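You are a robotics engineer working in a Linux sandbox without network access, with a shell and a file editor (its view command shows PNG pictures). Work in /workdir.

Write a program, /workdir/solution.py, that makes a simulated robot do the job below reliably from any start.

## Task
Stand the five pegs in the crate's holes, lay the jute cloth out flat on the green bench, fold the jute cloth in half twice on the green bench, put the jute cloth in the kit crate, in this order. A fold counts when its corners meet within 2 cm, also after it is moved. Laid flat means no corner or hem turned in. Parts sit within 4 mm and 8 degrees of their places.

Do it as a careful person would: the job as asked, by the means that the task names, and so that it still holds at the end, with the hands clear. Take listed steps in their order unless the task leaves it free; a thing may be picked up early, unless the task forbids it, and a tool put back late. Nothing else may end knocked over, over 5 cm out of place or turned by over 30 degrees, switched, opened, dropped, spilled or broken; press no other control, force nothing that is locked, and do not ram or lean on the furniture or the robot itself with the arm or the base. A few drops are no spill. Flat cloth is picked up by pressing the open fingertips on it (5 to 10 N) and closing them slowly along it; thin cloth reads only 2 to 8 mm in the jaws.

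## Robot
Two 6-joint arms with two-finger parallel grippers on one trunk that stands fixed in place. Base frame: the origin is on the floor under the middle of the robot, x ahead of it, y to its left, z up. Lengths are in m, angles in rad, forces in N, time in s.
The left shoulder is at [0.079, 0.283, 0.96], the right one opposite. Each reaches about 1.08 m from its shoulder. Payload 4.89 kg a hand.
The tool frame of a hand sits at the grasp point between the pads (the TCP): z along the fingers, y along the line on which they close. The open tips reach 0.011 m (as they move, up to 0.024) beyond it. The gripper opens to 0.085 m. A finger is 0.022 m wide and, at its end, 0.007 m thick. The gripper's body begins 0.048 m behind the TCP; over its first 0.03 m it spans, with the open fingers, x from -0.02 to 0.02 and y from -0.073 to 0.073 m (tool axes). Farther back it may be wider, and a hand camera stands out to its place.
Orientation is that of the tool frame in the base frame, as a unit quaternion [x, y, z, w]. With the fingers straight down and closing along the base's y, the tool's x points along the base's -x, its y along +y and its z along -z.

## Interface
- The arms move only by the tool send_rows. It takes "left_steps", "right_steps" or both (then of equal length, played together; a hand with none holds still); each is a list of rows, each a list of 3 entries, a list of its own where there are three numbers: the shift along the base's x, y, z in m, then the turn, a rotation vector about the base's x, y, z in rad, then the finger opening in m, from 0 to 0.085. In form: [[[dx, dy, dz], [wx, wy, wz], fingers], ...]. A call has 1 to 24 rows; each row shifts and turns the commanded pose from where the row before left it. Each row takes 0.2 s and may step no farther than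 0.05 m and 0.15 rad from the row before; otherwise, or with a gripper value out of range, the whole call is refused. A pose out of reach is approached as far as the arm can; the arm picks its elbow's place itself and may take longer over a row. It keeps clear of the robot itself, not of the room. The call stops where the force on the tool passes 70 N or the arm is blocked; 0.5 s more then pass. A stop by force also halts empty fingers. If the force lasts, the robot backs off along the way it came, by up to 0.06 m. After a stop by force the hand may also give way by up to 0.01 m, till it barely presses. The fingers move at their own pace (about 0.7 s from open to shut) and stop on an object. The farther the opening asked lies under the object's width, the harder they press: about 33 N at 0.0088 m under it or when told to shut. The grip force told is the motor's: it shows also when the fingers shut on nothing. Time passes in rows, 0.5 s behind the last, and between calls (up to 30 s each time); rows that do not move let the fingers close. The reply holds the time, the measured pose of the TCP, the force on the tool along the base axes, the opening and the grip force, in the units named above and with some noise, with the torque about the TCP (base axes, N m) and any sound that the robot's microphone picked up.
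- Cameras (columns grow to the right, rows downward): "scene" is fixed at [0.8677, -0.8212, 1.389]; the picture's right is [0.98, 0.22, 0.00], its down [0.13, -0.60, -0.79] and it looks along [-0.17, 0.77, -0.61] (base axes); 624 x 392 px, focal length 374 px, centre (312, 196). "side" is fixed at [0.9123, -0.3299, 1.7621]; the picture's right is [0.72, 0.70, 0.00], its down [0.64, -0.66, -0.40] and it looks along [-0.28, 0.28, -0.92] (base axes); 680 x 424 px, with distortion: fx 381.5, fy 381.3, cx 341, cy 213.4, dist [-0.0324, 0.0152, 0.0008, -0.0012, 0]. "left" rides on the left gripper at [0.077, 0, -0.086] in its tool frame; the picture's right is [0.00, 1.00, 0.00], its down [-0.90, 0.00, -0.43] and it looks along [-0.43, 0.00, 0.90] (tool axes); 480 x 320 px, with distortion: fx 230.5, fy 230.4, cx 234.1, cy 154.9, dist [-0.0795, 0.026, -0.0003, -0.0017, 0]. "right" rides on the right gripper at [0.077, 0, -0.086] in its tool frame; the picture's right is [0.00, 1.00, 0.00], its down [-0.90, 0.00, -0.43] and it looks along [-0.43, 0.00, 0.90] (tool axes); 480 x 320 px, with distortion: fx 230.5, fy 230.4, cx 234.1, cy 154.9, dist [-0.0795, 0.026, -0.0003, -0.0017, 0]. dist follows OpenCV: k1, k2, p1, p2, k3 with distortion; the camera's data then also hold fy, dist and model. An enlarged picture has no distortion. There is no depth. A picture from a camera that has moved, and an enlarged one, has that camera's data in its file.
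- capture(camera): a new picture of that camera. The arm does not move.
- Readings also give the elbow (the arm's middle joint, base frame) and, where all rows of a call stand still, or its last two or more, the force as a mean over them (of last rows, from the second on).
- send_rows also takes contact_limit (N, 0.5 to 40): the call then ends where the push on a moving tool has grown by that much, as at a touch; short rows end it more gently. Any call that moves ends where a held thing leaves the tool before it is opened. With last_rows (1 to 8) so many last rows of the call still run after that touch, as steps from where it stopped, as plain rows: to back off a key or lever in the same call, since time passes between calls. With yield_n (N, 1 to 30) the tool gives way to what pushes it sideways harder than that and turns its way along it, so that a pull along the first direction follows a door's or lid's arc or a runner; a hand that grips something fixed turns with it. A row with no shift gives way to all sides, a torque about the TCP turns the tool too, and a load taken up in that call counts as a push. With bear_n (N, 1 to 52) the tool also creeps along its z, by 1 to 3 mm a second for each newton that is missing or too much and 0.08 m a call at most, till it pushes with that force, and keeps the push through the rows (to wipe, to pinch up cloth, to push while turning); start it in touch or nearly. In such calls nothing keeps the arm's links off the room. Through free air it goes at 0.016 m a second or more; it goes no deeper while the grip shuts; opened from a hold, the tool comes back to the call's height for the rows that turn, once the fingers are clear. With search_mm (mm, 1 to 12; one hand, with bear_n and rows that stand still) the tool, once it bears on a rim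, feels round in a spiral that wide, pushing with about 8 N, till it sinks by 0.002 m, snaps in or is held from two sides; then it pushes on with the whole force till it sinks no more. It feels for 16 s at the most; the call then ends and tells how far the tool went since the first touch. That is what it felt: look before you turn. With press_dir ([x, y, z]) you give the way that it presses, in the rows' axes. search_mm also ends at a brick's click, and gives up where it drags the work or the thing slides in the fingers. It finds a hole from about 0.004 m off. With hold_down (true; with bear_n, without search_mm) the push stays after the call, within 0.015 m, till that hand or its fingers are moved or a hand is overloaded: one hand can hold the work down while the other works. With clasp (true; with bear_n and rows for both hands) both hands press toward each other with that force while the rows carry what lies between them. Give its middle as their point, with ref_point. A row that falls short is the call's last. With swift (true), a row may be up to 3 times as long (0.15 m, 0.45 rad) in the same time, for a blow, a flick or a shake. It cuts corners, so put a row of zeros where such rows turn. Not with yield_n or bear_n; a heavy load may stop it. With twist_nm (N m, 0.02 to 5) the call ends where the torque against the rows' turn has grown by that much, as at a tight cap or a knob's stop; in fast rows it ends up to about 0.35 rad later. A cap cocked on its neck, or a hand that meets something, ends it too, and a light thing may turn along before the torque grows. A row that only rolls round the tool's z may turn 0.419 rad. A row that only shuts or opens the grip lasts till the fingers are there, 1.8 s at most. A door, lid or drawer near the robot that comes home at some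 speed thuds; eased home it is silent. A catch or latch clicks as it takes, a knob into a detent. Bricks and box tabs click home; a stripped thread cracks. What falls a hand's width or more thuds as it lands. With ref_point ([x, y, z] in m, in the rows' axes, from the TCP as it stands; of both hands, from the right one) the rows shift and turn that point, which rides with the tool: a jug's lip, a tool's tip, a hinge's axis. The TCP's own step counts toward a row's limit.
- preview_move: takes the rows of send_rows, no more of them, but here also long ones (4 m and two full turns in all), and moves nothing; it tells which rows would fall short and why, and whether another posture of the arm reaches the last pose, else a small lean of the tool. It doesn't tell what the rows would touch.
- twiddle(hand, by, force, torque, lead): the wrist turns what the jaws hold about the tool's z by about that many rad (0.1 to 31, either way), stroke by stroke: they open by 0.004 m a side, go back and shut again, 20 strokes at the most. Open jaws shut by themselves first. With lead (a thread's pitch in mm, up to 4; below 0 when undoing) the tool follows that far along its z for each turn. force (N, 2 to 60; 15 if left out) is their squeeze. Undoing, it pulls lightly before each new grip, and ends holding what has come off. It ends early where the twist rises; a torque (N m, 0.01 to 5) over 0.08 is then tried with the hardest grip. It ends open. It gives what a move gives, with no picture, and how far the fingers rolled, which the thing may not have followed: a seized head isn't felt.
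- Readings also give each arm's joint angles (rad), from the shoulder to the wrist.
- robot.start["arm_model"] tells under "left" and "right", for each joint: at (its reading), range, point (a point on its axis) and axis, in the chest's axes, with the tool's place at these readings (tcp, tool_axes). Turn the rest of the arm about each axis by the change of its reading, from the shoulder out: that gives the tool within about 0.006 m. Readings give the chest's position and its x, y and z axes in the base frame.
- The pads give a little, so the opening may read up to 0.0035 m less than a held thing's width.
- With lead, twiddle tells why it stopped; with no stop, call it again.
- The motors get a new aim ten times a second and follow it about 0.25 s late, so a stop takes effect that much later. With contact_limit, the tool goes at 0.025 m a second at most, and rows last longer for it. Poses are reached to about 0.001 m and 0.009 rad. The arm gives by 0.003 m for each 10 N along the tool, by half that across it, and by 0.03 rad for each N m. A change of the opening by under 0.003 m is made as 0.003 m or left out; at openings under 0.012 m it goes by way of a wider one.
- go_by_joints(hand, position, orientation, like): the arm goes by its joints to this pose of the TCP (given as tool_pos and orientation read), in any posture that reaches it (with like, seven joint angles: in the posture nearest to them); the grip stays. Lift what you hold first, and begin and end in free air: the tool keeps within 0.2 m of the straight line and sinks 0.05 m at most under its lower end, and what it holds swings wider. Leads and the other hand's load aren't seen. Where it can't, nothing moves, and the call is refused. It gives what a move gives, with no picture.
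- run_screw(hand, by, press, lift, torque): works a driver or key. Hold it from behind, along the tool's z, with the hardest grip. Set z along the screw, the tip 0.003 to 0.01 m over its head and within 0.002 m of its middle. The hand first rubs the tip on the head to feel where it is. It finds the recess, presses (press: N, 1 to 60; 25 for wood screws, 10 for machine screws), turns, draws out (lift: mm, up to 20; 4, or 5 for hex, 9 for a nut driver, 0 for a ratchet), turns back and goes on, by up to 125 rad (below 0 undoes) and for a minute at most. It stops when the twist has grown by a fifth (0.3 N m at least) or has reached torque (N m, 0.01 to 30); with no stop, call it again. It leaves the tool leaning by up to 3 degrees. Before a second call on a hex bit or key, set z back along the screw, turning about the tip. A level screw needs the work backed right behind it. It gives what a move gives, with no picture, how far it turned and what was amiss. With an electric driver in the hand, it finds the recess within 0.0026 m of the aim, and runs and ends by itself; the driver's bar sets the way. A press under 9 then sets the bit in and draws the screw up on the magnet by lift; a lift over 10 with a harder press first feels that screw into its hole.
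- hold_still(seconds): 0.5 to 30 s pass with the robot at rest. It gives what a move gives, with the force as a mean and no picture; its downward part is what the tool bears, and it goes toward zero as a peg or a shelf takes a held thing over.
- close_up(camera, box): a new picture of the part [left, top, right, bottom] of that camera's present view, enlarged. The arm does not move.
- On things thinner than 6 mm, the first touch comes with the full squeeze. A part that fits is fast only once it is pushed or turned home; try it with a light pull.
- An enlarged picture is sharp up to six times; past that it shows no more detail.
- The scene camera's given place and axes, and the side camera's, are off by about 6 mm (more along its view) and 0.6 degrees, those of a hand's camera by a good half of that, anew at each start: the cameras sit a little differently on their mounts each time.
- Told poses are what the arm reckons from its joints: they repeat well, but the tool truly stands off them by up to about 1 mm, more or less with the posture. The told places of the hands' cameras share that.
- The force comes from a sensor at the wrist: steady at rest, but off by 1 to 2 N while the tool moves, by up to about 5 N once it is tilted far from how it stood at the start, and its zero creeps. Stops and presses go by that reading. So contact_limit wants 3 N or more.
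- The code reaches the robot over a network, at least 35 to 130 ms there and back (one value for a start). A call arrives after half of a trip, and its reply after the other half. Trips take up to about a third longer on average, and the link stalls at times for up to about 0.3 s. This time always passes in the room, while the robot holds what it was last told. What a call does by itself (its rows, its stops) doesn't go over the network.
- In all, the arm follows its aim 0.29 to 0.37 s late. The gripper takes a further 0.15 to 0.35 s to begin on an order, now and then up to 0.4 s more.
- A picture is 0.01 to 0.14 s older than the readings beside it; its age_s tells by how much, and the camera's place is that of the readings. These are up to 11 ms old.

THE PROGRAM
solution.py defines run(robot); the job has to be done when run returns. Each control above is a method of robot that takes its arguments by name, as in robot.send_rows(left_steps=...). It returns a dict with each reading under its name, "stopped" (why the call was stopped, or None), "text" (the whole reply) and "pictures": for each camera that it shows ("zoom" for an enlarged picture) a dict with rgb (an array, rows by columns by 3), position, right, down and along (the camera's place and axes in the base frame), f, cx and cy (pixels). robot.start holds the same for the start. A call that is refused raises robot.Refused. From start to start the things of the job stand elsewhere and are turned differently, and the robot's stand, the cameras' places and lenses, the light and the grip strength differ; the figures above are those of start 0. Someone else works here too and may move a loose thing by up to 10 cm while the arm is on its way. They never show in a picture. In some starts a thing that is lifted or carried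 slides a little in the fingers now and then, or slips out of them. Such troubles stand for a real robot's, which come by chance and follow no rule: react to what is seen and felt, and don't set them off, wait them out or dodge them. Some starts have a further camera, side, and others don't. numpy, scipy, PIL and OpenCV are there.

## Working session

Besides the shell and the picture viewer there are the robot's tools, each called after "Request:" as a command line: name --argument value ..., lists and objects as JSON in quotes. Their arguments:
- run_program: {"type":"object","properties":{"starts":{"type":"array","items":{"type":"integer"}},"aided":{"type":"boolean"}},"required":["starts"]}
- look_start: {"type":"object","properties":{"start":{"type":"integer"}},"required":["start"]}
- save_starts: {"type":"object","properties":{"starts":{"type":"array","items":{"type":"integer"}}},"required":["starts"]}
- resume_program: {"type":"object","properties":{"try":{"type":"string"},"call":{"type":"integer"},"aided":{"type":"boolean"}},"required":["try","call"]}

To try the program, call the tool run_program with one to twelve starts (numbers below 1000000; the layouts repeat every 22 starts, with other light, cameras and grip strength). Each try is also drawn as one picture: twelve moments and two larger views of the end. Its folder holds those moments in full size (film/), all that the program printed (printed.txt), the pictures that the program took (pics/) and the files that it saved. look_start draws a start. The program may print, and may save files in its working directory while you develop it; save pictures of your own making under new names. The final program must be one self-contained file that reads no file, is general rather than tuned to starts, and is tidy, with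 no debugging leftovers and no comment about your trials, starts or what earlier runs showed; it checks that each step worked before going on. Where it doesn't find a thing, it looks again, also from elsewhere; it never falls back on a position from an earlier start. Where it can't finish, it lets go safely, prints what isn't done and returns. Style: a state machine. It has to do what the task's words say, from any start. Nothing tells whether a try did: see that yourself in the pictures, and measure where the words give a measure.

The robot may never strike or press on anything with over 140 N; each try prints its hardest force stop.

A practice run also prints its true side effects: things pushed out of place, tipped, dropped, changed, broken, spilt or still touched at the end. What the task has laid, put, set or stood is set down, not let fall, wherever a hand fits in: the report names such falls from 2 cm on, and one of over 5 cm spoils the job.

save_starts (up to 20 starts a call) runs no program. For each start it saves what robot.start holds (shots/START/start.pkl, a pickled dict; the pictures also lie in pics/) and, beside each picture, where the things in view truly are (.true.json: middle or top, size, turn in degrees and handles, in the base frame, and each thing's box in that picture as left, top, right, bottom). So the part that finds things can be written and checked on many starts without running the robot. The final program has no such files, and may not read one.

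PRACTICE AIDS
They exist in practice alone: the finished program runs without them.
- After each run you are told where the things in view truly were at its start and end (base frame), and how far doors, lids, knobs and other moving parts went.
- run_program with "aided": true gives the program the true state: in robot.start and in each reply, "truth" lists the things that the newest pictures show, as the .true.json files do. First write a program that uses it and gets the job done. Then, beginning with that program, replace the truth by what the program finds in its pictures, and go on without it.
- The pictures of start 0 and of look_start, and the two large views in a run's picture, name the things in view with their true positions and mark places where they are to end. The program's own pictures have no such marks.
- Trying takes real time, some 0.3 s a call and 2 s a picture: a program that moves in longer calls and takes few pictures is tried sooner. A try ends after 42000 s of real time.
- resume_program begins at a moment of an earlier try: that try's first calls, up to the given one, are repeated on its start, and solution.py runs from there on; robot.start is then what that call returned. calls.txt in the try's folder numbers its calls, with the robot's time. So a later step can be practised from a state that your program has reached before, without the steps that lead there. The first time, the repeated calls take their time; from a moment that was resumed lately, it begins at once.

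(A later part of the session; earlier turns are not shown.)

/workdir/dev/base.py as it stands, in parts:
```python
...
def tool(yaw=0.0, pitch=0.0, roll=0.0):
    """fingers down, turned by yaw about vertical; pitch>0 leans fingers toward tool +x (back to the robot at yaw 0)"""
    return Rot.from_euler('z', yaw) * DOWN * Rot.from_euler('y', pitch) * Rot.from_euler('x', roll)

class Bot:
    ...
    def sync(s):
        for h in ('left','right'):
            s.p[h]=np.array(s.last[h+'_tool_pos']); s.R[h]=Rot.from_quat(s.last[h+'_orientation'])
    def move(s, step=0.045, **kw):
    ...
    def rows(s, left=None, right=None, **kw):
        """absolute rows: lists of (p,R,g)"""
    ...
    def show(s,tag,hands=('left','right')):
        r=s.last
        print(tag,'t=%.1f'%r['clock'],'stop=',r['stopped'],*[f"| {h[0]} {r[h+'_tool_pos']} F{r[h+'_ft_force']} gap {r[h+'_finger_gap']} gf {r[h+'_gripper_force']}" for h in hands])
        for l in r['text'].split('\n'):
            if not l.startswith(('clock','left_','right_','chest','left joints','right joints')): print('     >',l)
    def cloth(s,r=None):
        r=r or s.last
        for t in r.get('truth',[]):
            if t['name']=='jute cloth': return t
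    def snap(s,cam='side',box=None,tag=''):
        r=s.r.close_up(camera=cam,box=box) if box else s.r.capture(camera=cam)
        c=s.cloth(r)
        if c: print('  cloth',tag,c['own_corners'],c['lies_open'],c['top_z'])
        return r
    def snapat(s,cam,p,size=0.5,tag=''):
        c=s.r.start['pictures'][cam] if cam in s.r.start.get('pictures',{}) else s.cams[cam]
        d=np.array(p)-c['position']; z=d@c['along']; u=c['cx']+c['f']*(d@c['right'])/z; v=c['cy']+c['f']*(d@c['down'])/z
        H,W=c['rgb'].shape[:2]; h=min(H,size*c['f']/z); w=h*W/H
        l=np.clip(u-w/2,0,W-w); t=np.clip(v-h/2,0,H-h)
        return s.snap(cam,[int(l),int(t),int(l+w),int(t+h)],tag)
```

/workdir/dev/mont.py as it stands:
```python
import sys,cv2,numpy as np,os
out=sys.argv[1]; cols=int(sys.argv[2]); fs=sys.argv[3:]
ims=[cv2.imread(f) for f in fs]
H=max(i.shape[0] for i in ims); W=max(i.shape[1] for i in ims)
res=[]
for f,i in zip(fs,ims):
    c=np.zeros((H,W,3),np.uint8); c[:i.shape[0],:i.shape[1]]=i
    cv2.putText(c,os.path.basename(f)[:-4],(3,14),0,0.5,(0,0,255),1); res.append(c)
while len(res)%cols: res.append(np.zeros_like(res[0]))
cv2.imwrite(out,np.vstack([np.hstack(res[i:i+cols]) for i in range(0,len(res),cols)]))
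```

View /workdir/pics/m.png

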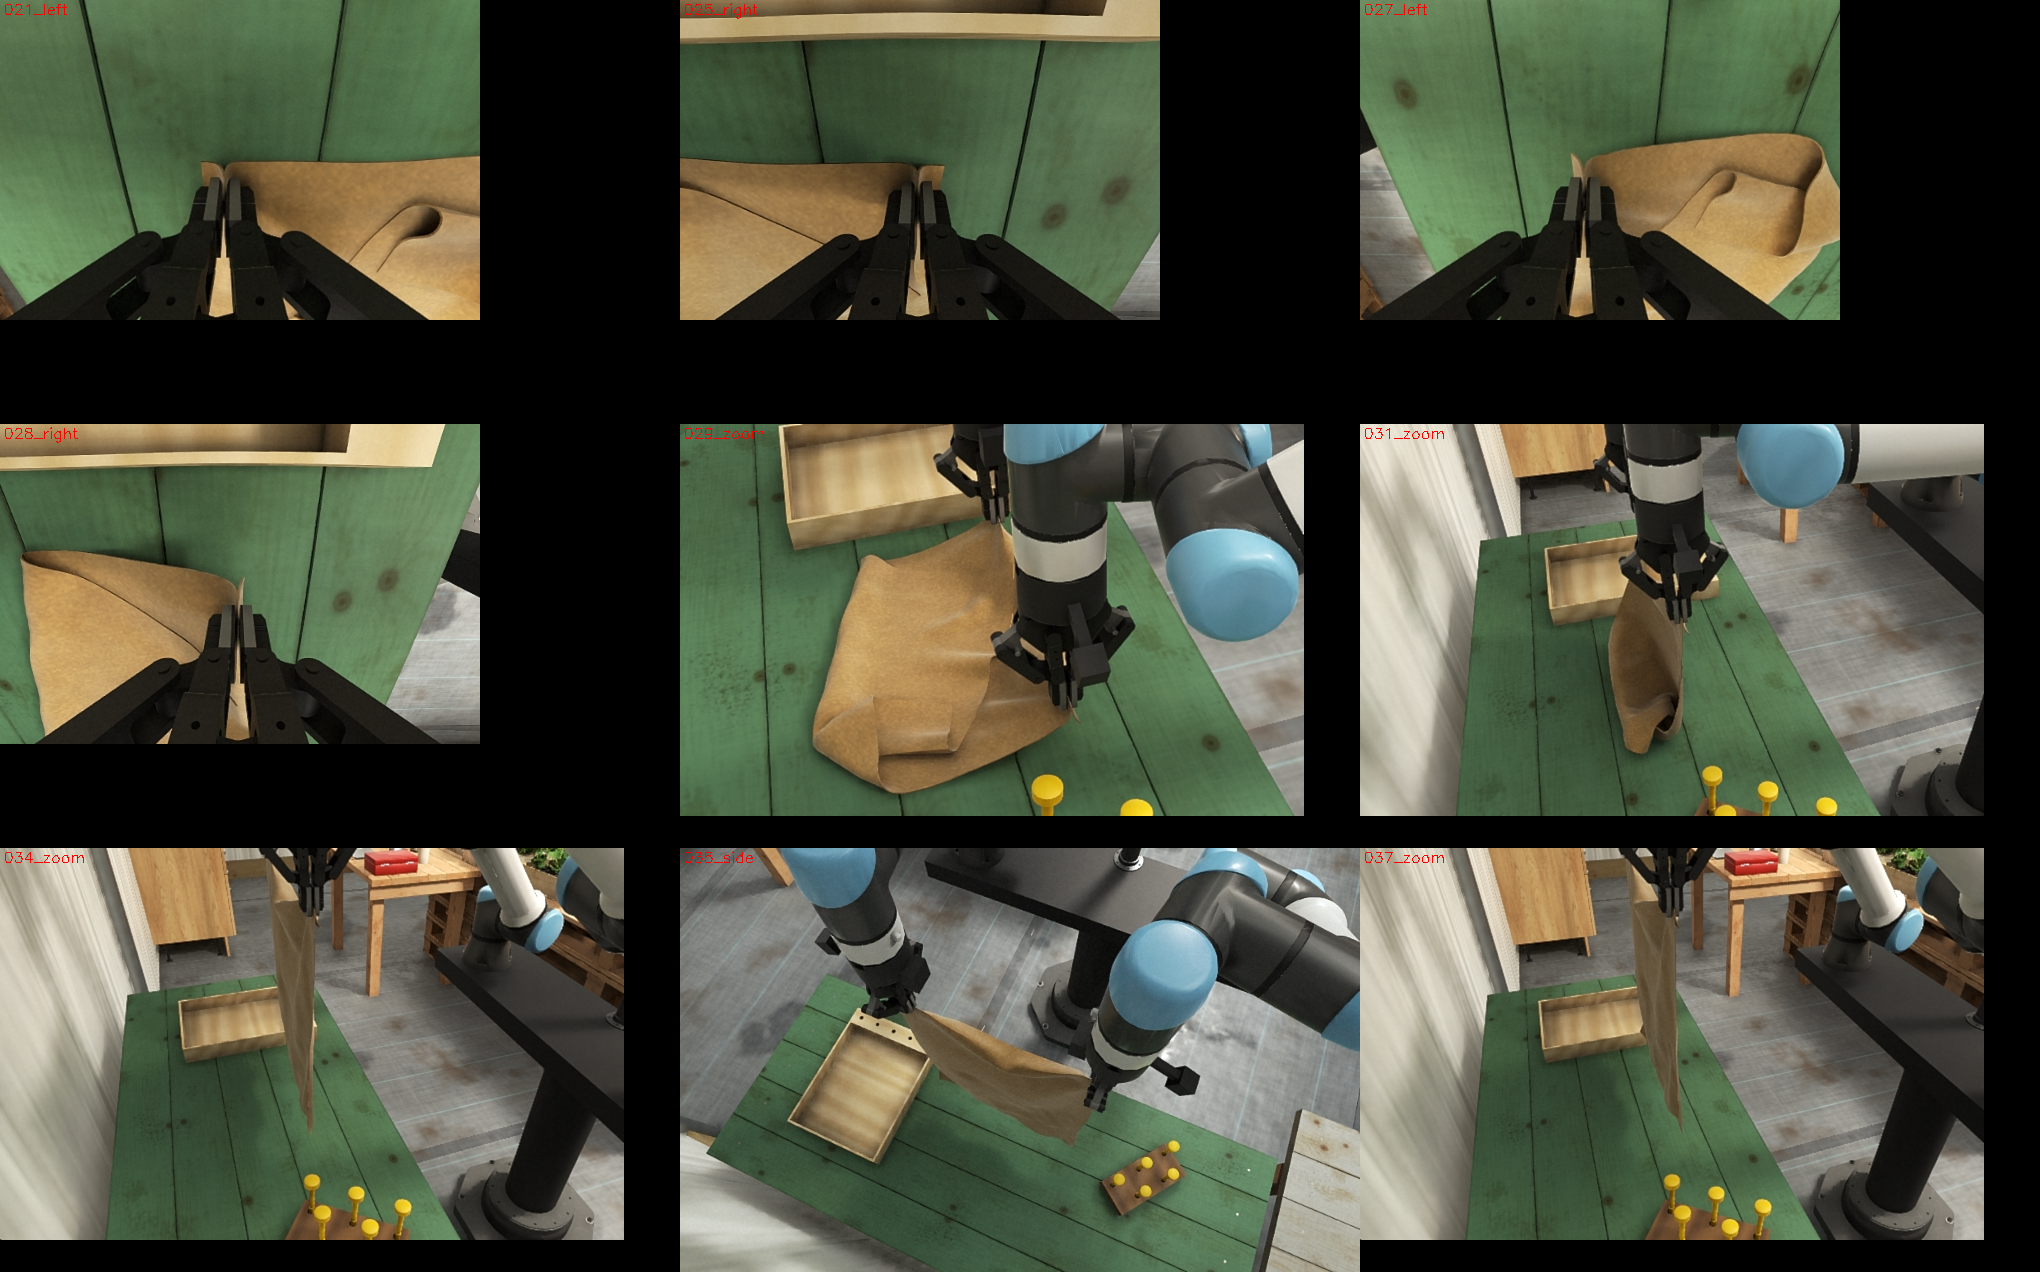

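```bash
cd /workdir; cat >> dev/base.py <<'E'
def RY(a): return Rot.from_euler('y',a)
def RX(a): return Rot.from_euler('x',a)
def RZ(a): return Rot.from_euler('z',a)
def resumed(robot):
    b=Bot.__new__(Bot); b.r=robot; b.last=robot.start
    if 'left_tool_pos' not in b.last: b.last=robot.hold_still(seconds=0.5)
    b.p={};b.R={}; b.sync()
    b.g={h:(0.0 if b.last[h+'_gripper_force']>5 else min(0.085,round(b.last[h+'_finger_gap'],3))) for h in ('left','right')}
    class L(dict):
        def __missing__(s,k):
            s[k]=robot.capture(camera=k)['pictures'][k]; return s[k]
    b.cams=L()
    return b
E
cat > dev/e3.py <<'E'
def run(robot):
    print([k for k in robot.start], list(robot.start.get('pictures',{})))
    b=resumed(robot)
    RL,RR=b.R['left'],b.R['right']; yl,yr=b.p['left'][1],b.p['right'][1]
    def both(x,z,t,g=None,**kw): return b.move(left=([x,yl,z],RY(-t)*RL,g),right=([x,yr,z],RY(-t)*RR,g),**kw)
    both(0.54,1.22,0); both(0.54,1.10,0); both(0.66,1.08,0)
    b.snapat('scene',[0.7,0,0.85],0.6)
    both(0.90,0.84,0.3); 
    b.snapat('scene',[0.8,0,0.8],0.5)
    both(1.0,0.775,0.55,step=0.03); b.show('end')
    b.snapat('scene',[0.85,0,0.76],0.45)
    b.snapat('scene',[1.0,0.14,0.76],0.15)
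    both(1.0,0.775,0.55,0.03,n=2); b.show('open')
    b.snapat('scene',[1.0,0.14,0.76],0.15); b.snap('left')
    both(1.01,0.83,0.55,step=0.02); b.show('up')
    b.snapat('scene',[1.0,0.14,0.76],0.15); b.snap('left')
    both(0.9,0.95,0.3)
    b.snapat('scene',[0.85,0,0.76],0.45)
E
cat dev/base.py dev/e3.py > solution.py
```

```text
(no output)
```

Request:
resume_program --try "004_start3" --call 29 --aided true

```text
start 3: the program ran to its end; ended at 78 s after 18 calls; force stops 0; side effects: none; picture: runs/005_start3/film.png
truly, at the start (base frame, m): ground peg middle [0.691, 0.36, 0.798], turned -127.0 degrees; ground peg middle [0.749, 0.376, 0.798], turned -127.0 degrees; ground peg middle [0.749, 0.316, 0.798], turned -127.0 degrees; ground peg middle [0.806, 0.333, 0.798], turned -127.0 degrees; ground peg middle [0.806, 0.273, 0.798], turned -127.0 degrees; jute cloth middle [0.867, -0.004, 0.744], its own corners [[0.724, 0.157, 0.741], [0.723, -0.187, 0.742], [0.755, -0.087, 0.742], [0.865, 0.066, 0.743]], 56% lying open; green bench top [0.86, -0.01, 0.74], turned -90.0 degrees; kit crate top [0.839, -0.37, 0.745], turned -90.0 degrees; peg block middle [0.766, 0.336, 0.757], turned -127.0 degrees
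truly, at the end (base frame, m): ground peg middle [0.691, 0.36, 0.798], turned -127.0 degrees; ground peg middle [0.749, 0.376, 0.798], turned -127.0 degrees; ground peg middle [0.749, 0.316, 0.798], turned -127.0 degrees; ground peg middle [0.806, 0.333, 0.798], turned -127.0 degrees; ground peg middle [0.806, 0.273, 0.798], turned -127.0 degrees; jute cloth middle [0.853, -0.02, 0.741], its own corners [[1.01, 0.159, 0.742], [1.019, -0.193, 0.747], [0.644, -0.196, 0.741], [0.647, 0.157, 0.744]], 92% lying open; green bench top [0.86, -0.01, 0.74], turned -90.0 degrees; kit crate top [0.839, -0.37, 0.745], turned -90.0 degrees; peg block middle [0.766, 0.336, 0.757], turned -127.0 degrees; kit crate middle [0.82, -0.37, 0.76], turned -90.0 degrees
['stopped', 'text', 'clock', 'left_tool_pos', 'left_orientation', 'left_ft_force', 'left_mean force', 'left_torque', 'left_finger_gap', 'left_gripper_force', 'left_joint angles', 'left_elbow', 'right_tool_pos', 'right_orientation', 'right_ft_force', 'right_mean force', 'right_torque', 'right_finger_gap', 'right_gripper_force', 'right_joint angles', 'right_elbow', 'chest position', 'chest axes', 'truth', 'pictures', 'arm_model'] []
  cloth  [[0.653, 0.158, 1.043], [0.658, -0.188, 1.039], [0.605, -0.192, 0.682], [0.58, 0.153, 0.674]] 0.23 1.071
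  cloth  [[0.905, 0.158, 0.803], [0.907, -0.188, 0.8], [0.584, -0.192, 0.711], [0.567, 0.155, 0.717]] 0.79 0.832
end t=72.8 stop= None | l [1.0, 0.1396, 0.776] F[-0.9, 0.6, 1.1] gap 0.0023 gf 36.3 | r [0.9999, -0.1684, 0.7757] F[-1.1, 0.5, 1.5] gap 0.0029 gf 12.6
  cloth  [[1.011, 0.158, 0.742], [1.012, -0.188, 0.742], [0.644, -0.196, 0.741], [0.647, 0.157, 0.744]] 0.88 0.768
  cloth  [[1.011, 0.158, 0.742], [1.012, -0.188, 0.742], [0.644, -0.196, 0.741], [0.647, 0.157, 0.744]] 0.88 0.768
open t=74.7 stop= None | l [0.9998, 0.1397, 0.7758] F[-0.7, 0.6, 1.1] gap 0.0304 gf 0.1 | r [0.9998, -0.1684, 0.7749] F[-1.7, 1.1, 0.6] gap 0.0296 gf 0.1
  cloth  [[1.01, 0.159, 0.742], [1.008, -0.19, 0.743], [0.644, -0.196, 0.741], [0.647, 0.157, 0.744]] 0.9 0.771
  cloth  [[1.01, 0.159, 0.742], [1.008, -0.19, 0.743], [0.644, -0.196, 0.741], [0.647, 0.157, 0.744]] 0.9 0.771
up t=76.1 stop= None | l [1.01, 0.1398, 0.8304] F[-0.7, 0.1, 1.7] gap 0.0304 gf 0.1 | r [1.0098, -0.1689, 0.83] F[-0.9, 0.6, 0.4] gap 0.0296 gf 0.2
  cloth  [[1.01, 0.159, 0.742], [1.019, -0.193, 0.747], [0.644, -0.196, 0.741], [0.647, 0.157, 0.744]] 0.92 0.758
  cloth  [[1.01, 0.159, 0.742], [1.019, -0.193, 0.747], [0.644, -0.196, 0.741], [0.647, 0.157, 0.744]] 0.92 0.758
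  cloth  [[1.01, 0.159, 0.742], [1.019, -0.193, 0.747], [0.644, -0.196, 0.741], [0.647, 0.157, 0.744]] 0.92 0.758
```

```bash
cd /workdir; cat > dev/last.sh <<'E'
#!/bin/bash
# montage of the newest run's pictures
d=$(ls -d runs/*/ | sort | tail -1); echo $d
python3 dev/mont.py pics/m.png ${1:-3} $(ls $d/pics/*.png | grep -v /000_ | tail -${2:-12})
E
chmod +x dev/last.sh; dev/last.sh 3 9; ls runs/005*/pics
```

```text
runs/005_start3/
042_scene.json
042_scene.png
043_zoom.json
043_zoom.png
045_zoom.json
045_zoom.png
047_zoom.json
047_zoom.png
048_zoom.json
048_zoom.png
051_zoom.json
051_zoom.png
052_left.json
052_left.png
054_zoom.json
054_zoom.png
055_left.json
055_left.png
057_zoom.json
057_zoom.png
```

View /workdir/pics/m.png

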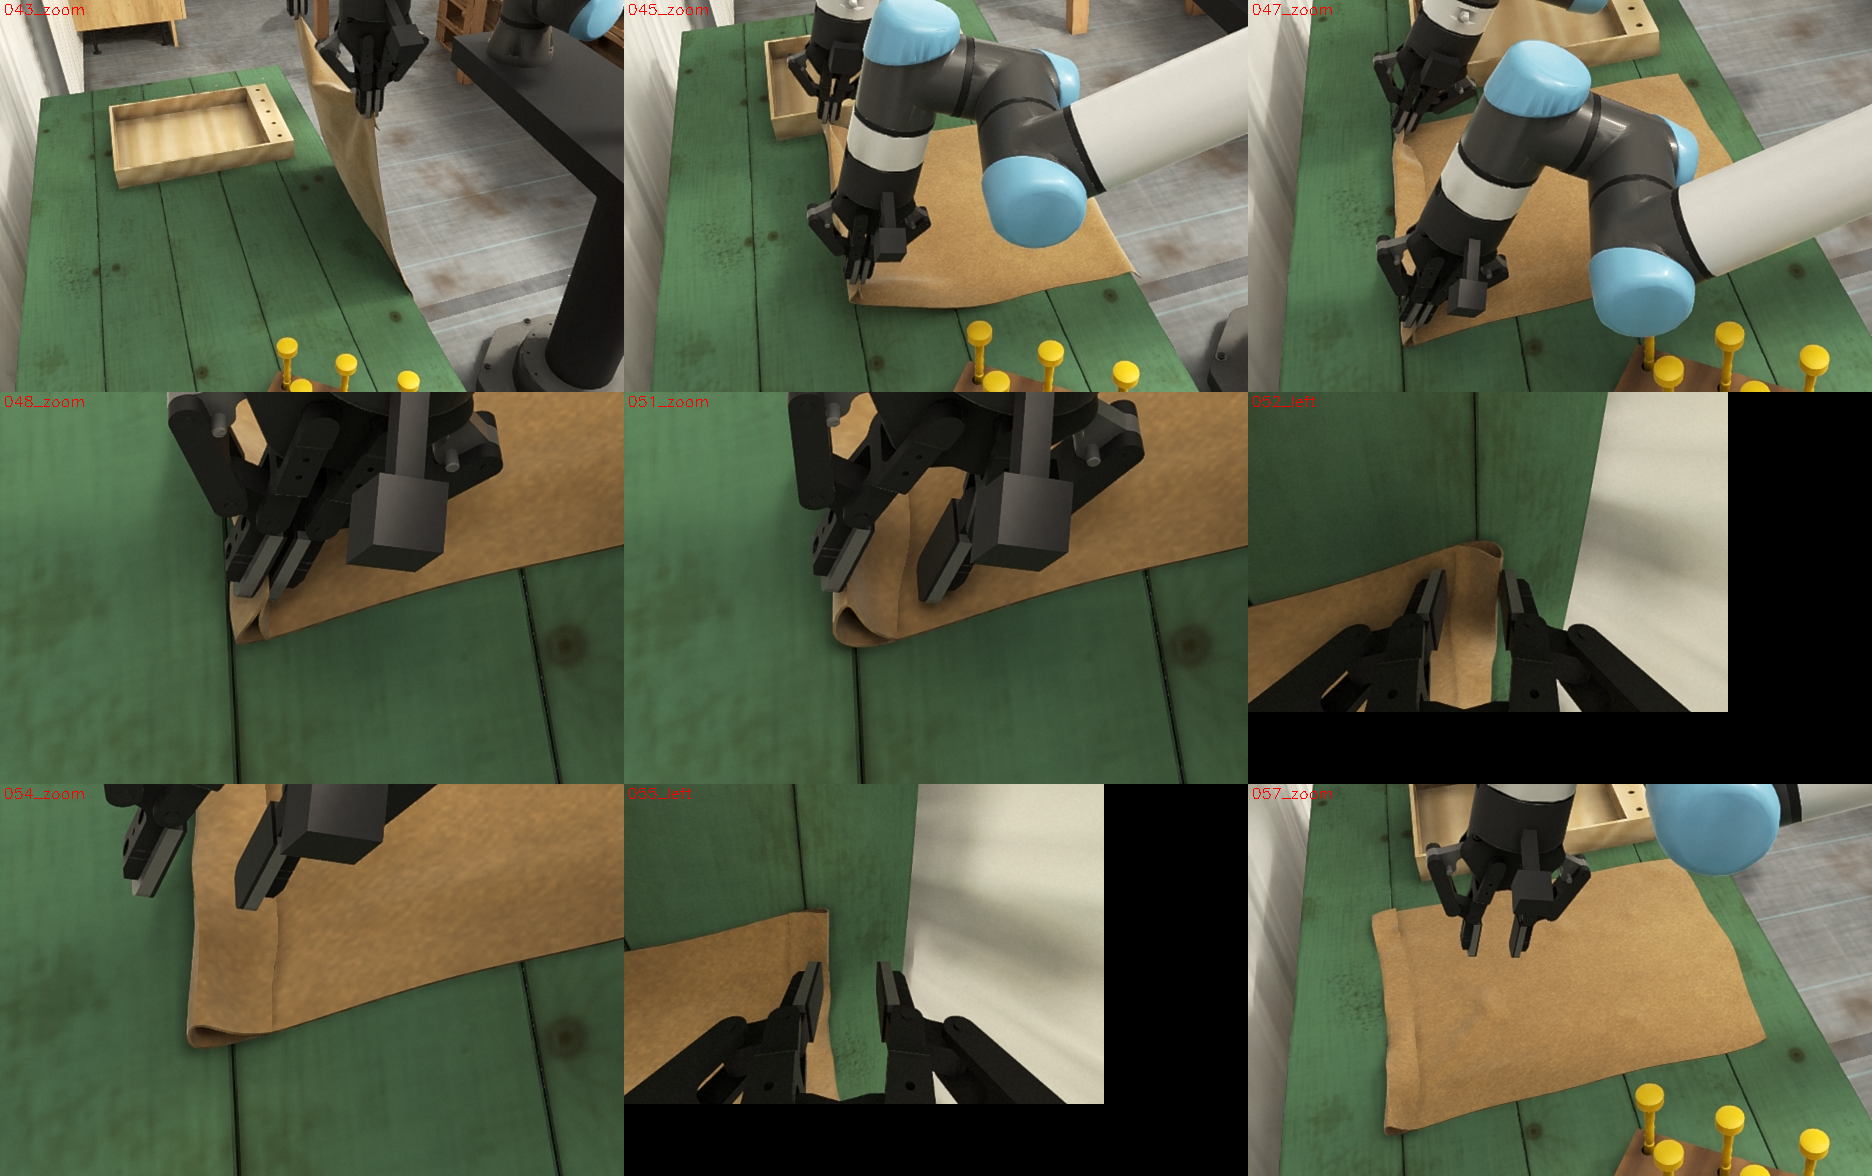

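```bash
cd /workdir; cat > dev/summ2.py <<'E'
import json,pickle,sys,numpy as np,glob
for s in map(int,sys.argv[1:]):
    T={}
    for f in glob.glob(f'shots/{s}/pics/*.true.json'):
        for x in json.load(open(f))['things']:
            k=x['name']+('T' if 'top' in x else '')
            T[k]=x
    d=pickle.load(open(f'shots/{s}/start.pkl','rb'))
    c=np.array(T['jute cloth']['own_corners'])
    print(s,'side' in d['pictures'],'bench',T['green benchT']['top'][:2],'crate',T['kit crateT']['top'][:2],T['kit crateT']['yaw'],'block',T['peg block']['centre'][:2],T['peg block']['yaw'],'near',c[0,:2],c[1,:2],'L',d['left_tool_pos'][:2])
E
python3 dev/summ2.py $(seq 0 39)
```

```text
0 True bench [0.86, -0.01] crate [0.839, -0.37] -90.0 block [0.739, 0.297] -82.0 near [0.688 0.161] [ 0.61  -0.175] L [0.5626, 0.3533]Traceback (most recent call last):
  File "/workdir/dev/summ2.py", line 10, in <module>
    print(s,'side' in d['pictures'],'bench',T['green benchT']['top'][:2],'crate',T['kit crateT']['top'][:2],T['kit crateT']['yaw'],'block',T['peg block']['centre'][:2],T['peg block']['yaw'],'near',c[0,:2],c[1,:2],'L',d['left_tool_pos'][:2])
                                                                                                                                           ~^^^^^^^^^^^^^
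KeyError: 'peg block'
```

```bash
cd /workdir; sed -i "s/    d=pickle.load/    T.setdefault('peg block',{'centre':T['ground peg']['centre'],'yaw':T['ground peg']['yaw']})\n    d=pickle.load/" dev/summ2.py; python3 dev/summ2.py $(seq 0 39) | awk '{print}' | cut -c1-170
```

```text
0 True bench [0.86, -0.01] crate [0.839, -0.37] -90.0 block [0.739, 0.297] -82.0 near [0.688 0.161] [ 0.61  -0.175] L [0.5626, 0.3533]
1 True bench [0.91, -0.11] crate [0.889, -0.47] -90.0 block [0.863, 0.184] -68.0 near [0.655 0.008] [ 0.742 -0.325] L [0.3994, 0.5953]
2 True bench [0.86, -0.01] crate [0.839, -0.37] -90.0 block [0.779, 0.332] -72.0 near [0.634 0.144] [ 0.635 -0.2  ] L [0.6849, 0.3085]
3 True bench [0.86, -0.01] crate [0.839, -0.37] -90.0 block [0.766, 0.336] -127.0 near [0.724 0.157] [ 0.723 -0.187] L [0.6285, 0.3702]
4 True bench [0.86, -0.01] crate [0.839, -0.37] -90.0 block [0.759, 0.257] -74.0 near [0.744 0.189] [ 0.679 -0.149] L [0.5758, 0.3161]
5 True bench [0.86, -0.01] crate [0.839, -0.37] -90.0 block [0.874, 0.338] -58.0 near [0.682 0.116] [ 0.769 -0.217] L [0.6042, 0.3243]
6 True bench [0.86, -0.06] crate [0.839, -0.42] -90.0 block [0.796, 0.286] -82.0 near [0.647 0.092] [ 0.644 -0.252] L [0.6413, 0.3489]
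7 True bench [0.86, -0.01] crate [0.839, -0.37] -90.0 block [0.793, 0.284] -69.0 near [0.707 0.133] [ 0.672 -0.209] L [0.5153, 0.3019]
8 True bench [0.86, 0.09] crate [0.839, -0.27] -90.0 block [0.77, 0.348] -78.0 near [0.658 0.272] [ 0.693 -0.07 ] L [0.5878, 0.326]
9 True bench [0.86, 0.04] crate [0.839, -0.32] -90.0 block [0.861, 0.334] -63.0 near [0.692 0.269] [ 0.674 -0.075] L [0.6011, 0.4236]
10 True bench [0.86, -0.01] crate [0.839, -0.37] -90.0 block [0.793, 0.262] -109.0 near [0.709 0.209] [ 0.681 -0.134] L [0.5638, 0.2725]
11 True bench [0.86, -0.01] crate [0.839, -0.37] -90.0 block [0.746, 0.252] -91.0 near [0.751 0.191] [ 0.67  -0.143] L [0.5731, 0.3344]
12 True bench [0.86, -0.01] crate [0.839, -0.37] -90.0 block [0.96, 0.224] -97.0 near [0.694 0.107] [ 0.747 -0.233] L [0.3782, 0.6307]
13 True bench [0.86, -0.01] crate [0.839, -0.37] -90.0 block [0.752, 0.306] -95.0 near [0.682 0.133] [ 0.675 -0.211] L [0.5902, 0.3571]
14 True bench [0.86, -0.01] crate [0.839, -0.37] -90.0 block [0.816, 0.264] -95.0 near [0.603 0.159] [ 0.603 -0.185] L [0.5938, 0.2975]
15 True bench [0.86, -0.01] crate [0.839, -0.37] -90.0 block [0.716, 0.279] -54.0 near [0.633 0.159] [ 0.718 -0.175] L [0.6132, 0.3291]
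16 True bench [0.86, -0.01] crate [0.839, -0.37] -90.0 block [0.946, 0.244] -88.0 near [0.734 0.187] [ 0.658 -0.149] L [0.3907, 0.6307]
17 True bench [0.86, 0.04] crate [0.839, -0.32] -90.0 block [0.771, 0.344] -76.0 near [0.654 0.192] [ 0.655 -0.152] L [0.6694, 0.4409]
18 True bench [0.86, -0.01] crate [0.839, -0.37] -90.0 block [0.888, 0.285] -76.0 near [0.655 0.137] [ 0.723 -0.2  ] L [0.6315, 0.2875]
19 True bench [0.86, -0.01] crate [0.839, -0.37] -90.0 block [0.868, 0.258] -107.0 near [0.701 0.188] [ 0.671 -0.155] L [0.6663, 0.2448]
20 True bench [0.86, -0.01] crate [0.839, -0.37] -90.0 block [0.72, 0.321] -87.0 near [0.655 0.131] [ 0.682 -0.213] L [0.6882, 0.3094]
21 True bench [0.86, 0.09] crate [0.839, -0.27] -90.0 block [0.767, 0.362] -95.0 near [0.669 0.278] [ 0.71  -0.063] L [0.3496, 0.6762]
22 True bench [0.86, -0.01] crate [0.839, -0.37] -90.0 block [0.739, 0.297] -82.0 near [0.688 0.161] [ 0.61  -0.175] L [0.5841, 0.3679]
23 True bench [0.91, -0.11] crate [0.889, -0.47] -90.0 block [0.863, 0.184] -68.0 near [0.655 0.008] [ 0.742 -0.325] L [0.3953, 0.5966]
24 True bench [0.86, -0.01] crate [0.839, -0.37] -90.0 block [0.779, 0.332] -72.0 near [0.634 0.144] [ 0.635 -0.2  ] L [0.6341, 0.296]
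25 True bench [0.86, -0.01] crate [0.839, -0.37] -90.0 block [0.766, 0.336] -127.0 near [0.724 0.157] [ 0.723 -0.187] L [0.531, 0.3438]
26 True bench [0.86, -0.01] crate [0.839, -0.37] -90.0 block [0.759, 0.257] -74.0 near [0.744 0.189] [ 0.679 -0.149] L [0.6986, 0.3844]
27 True bench [0.86, -0.01] crate [0.839, -0.37] -90.0 block [0.947, 0.354] -58.0 near [0.682 0.116] [ 0.769 -0.217] L [0.3708, 0.643]
28 True bench [0.86, -0.06] crate [0.839, -0.42] -90.0 block [0.796, 0.286] -82.0 near [0.647 0.092] [ 0.644 -0.252] L [0.5774, 0.3292]
29 True bench [0.86, -0.01] crate [0.839, -0.37] -90.0 block [0.793, 0.284] -69.0 near [0.707 0.133] [ 0.672 -0.209] L [0.6615, 0.2833]
30 True bench [0.86, 0.09] crate [0.839, -0.27] -90.0 block [0.77, 0.348] -78.0 near [0.658 0.272] [ 0.693 -0.07 ] L [0.647, 0.4002]
31 True bench [0.86, 0.04] crate [0.839, -0.32] -90.0 block [0.861, 0.334] -63.0 near [0.692 0.269] [ 0.674 -0.075] L [0.6268, 0.3298]
32 True bench [0.86, -0.01] crate [0.839, -0.37] -90.0 block [0.793, 0.262] -109.0 near [0.709 0.209] [ 0.681 -0.134] L [0.6196, 0.3104]
33 True bench [0.86, -0.01] crate [0.839, -0.37] -90.0 block [0.746, 0.252] -91.0 near [0.751 0.191] [ 0.67  -0.143] L [0.6038, 0.2582]
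34 True bench [0.86, -0.01] crate [0.839, -0.37] -90.0 block [0.894, 0.259] -97.0 near [0.694 0.107] [ 0.747 -0.233] L [0.6465, 0.3925]
35 True bench [0.86, -0.01] crate [0.839, -0.37] -90.0 block [0.752, 0.306] -95.0 near [0.682 0.133] [ 0.675 -0.211] L [0.537, 0.3194]
36 True bench [0.86, -0.01] crate [0.839, -0.37] -90.0 block [0.884, 0.231] -95.0 near [0.603 0.159] [ 0.603 -0.185] L [0.3764, 0.6322]
37 True bench [0.86, -0.01] crate [0.839, -0.37] -90.0 block [0.716, 0.279] -54.0 near [0.633 0.159] [ 0.718 -0.175] L [0.6059, 0.3767]
38 True bench [0.86, -0.01] crate [0.839, -0.37] -90.0 block [0.875, 0.268] -88.0 near [0.734 0.187] [ 0.658 -0.149] L [0.6601, 0.3567]
39 True bench [0.86, 0.04] crate [0.839, -0.32] -90.0 block [0.771, 0.344] -76.0 near [0.654 0.192] [ 0.655 -0.152] L [0.5151, 0.3091]
```

```bash
cd /workdir; cat > dev/fp.py <<'E'
import pickle,glob
fp={}
for f in glob.glob('shots/*/start.pkl'):
    d=pickle.load(open(f,'rb')); fp[(round(d['left_tool_pos'][0],2),round(d['left_tool_pos'][1],2),round(d['right_tool_pos'][0],2),round(d['right_tool_pos'][1],2))]=int(f.split('/')[1])
print('FP=',fp)
print('''def start_no(robot):
    d=robot.start; k=np.array(d['left_tool_pos'][:2]+d['right_tool_pos'][:2])
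    return FP[min(FP,key=lambda q:np.abs(np.array(q)-k).sum())]''')
E
python3 dev/fp.py > dev/fp_gen.py
cat > dev/e4.py <<'E'
def run(robot):
    b=Bot(robot); s=start_no(robot)
    V={3:((15,5),(20,5)),25:((25,5),(20,-4)),2:((12,12),(20,15)),24:((10,3),(16,-3))}[s]
    c=b.cloth(); C=np.array(c['own_corners'])
    e=C[0]-C[1]; e[2]=0; e/=np.linalg.norm(e); n=np.array([e[1],-e[0],0]); yaw=np.arctan2(n[1],n[0])
    tg={}
    for h,Ck,sg,(d,o) in (('left',C[0],-1,V[0]),('right',C[1],1,V[1])):
        P=Ck+n*(d-o)/2000+sg*e*0.016; P[2]=0.785
        tg[h]=(P,tool(yaw-sg*np.pi/2),(d+o)/1000)
    b.move(**{h:(p+[0,0,0.08],R,g) for h,(p,R,g) in tg.items()})
    b.move(**{h:(p+[0,0,-0.017],R,g) for h,(p,R,g) in tg.items()},step=0.03); b.show('over')
    for h in tg: b.snap(h,[180,130,288,202])
    G={h:tg[h][2] for h in tg}
    b.rows(**{h:[(None,None,G[h])]*4+[(None,None,G[h]*k) for k in (0.75,0.5,0.25,0,0)] for h in tg},bear_n=7); b.sync(); b.show('pinch')
    for h in tg: b.snap(h,[180,130,288,202])
    b.move(left=(b.p['left']+[0,0,0.06],None,None),right=(b.p['right']+[0,0,0.06],None,None),step=0.02); b.show('lift')
    for h in tg: b.snap(h,[180,130,288,202])
    w=np.linalg.norm(b.p['left']-b.p['right']); yl=-0.01+w/2; yr=-0.01-w/2
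    RL,RR=tool(np.pi/2),tool(-np.pi/2)
    def both(x,z,t,g=None,**kw): return b.move(left=([x,yl,z],RY(-t)*RL,g),right=([x,yr,z],RY(-t)*RR,g),**kw)
    both(0.75,1.0,0);both(0.68,1.23,0);both(0.54,1.23,0); both(0.54,1.14,0); both(0.66,1.10,0)
    both(0.92,0.84,0.3); 
    both(1.02,0.775,0.55,step=0.03); b.show('end')
    b.snapat('scene',[1.02,0.14,0.76],0.15)
    both(1.02,0.775,0.55,0.02,n=1); b.show('open')
    both(1.03,0.83,0.55,step=0.02); b.show('up')
    b.snapat('scene',[1.02,0.14,0.76],0.15)
    both(0.9,0.95,0.3)
    b.snapat('scene',[0.85,0,0.76],0.45)
E
cat dev/base.py dev/fp_gen.py dev/e4.py > solution.py
```

```text
(no output)
```

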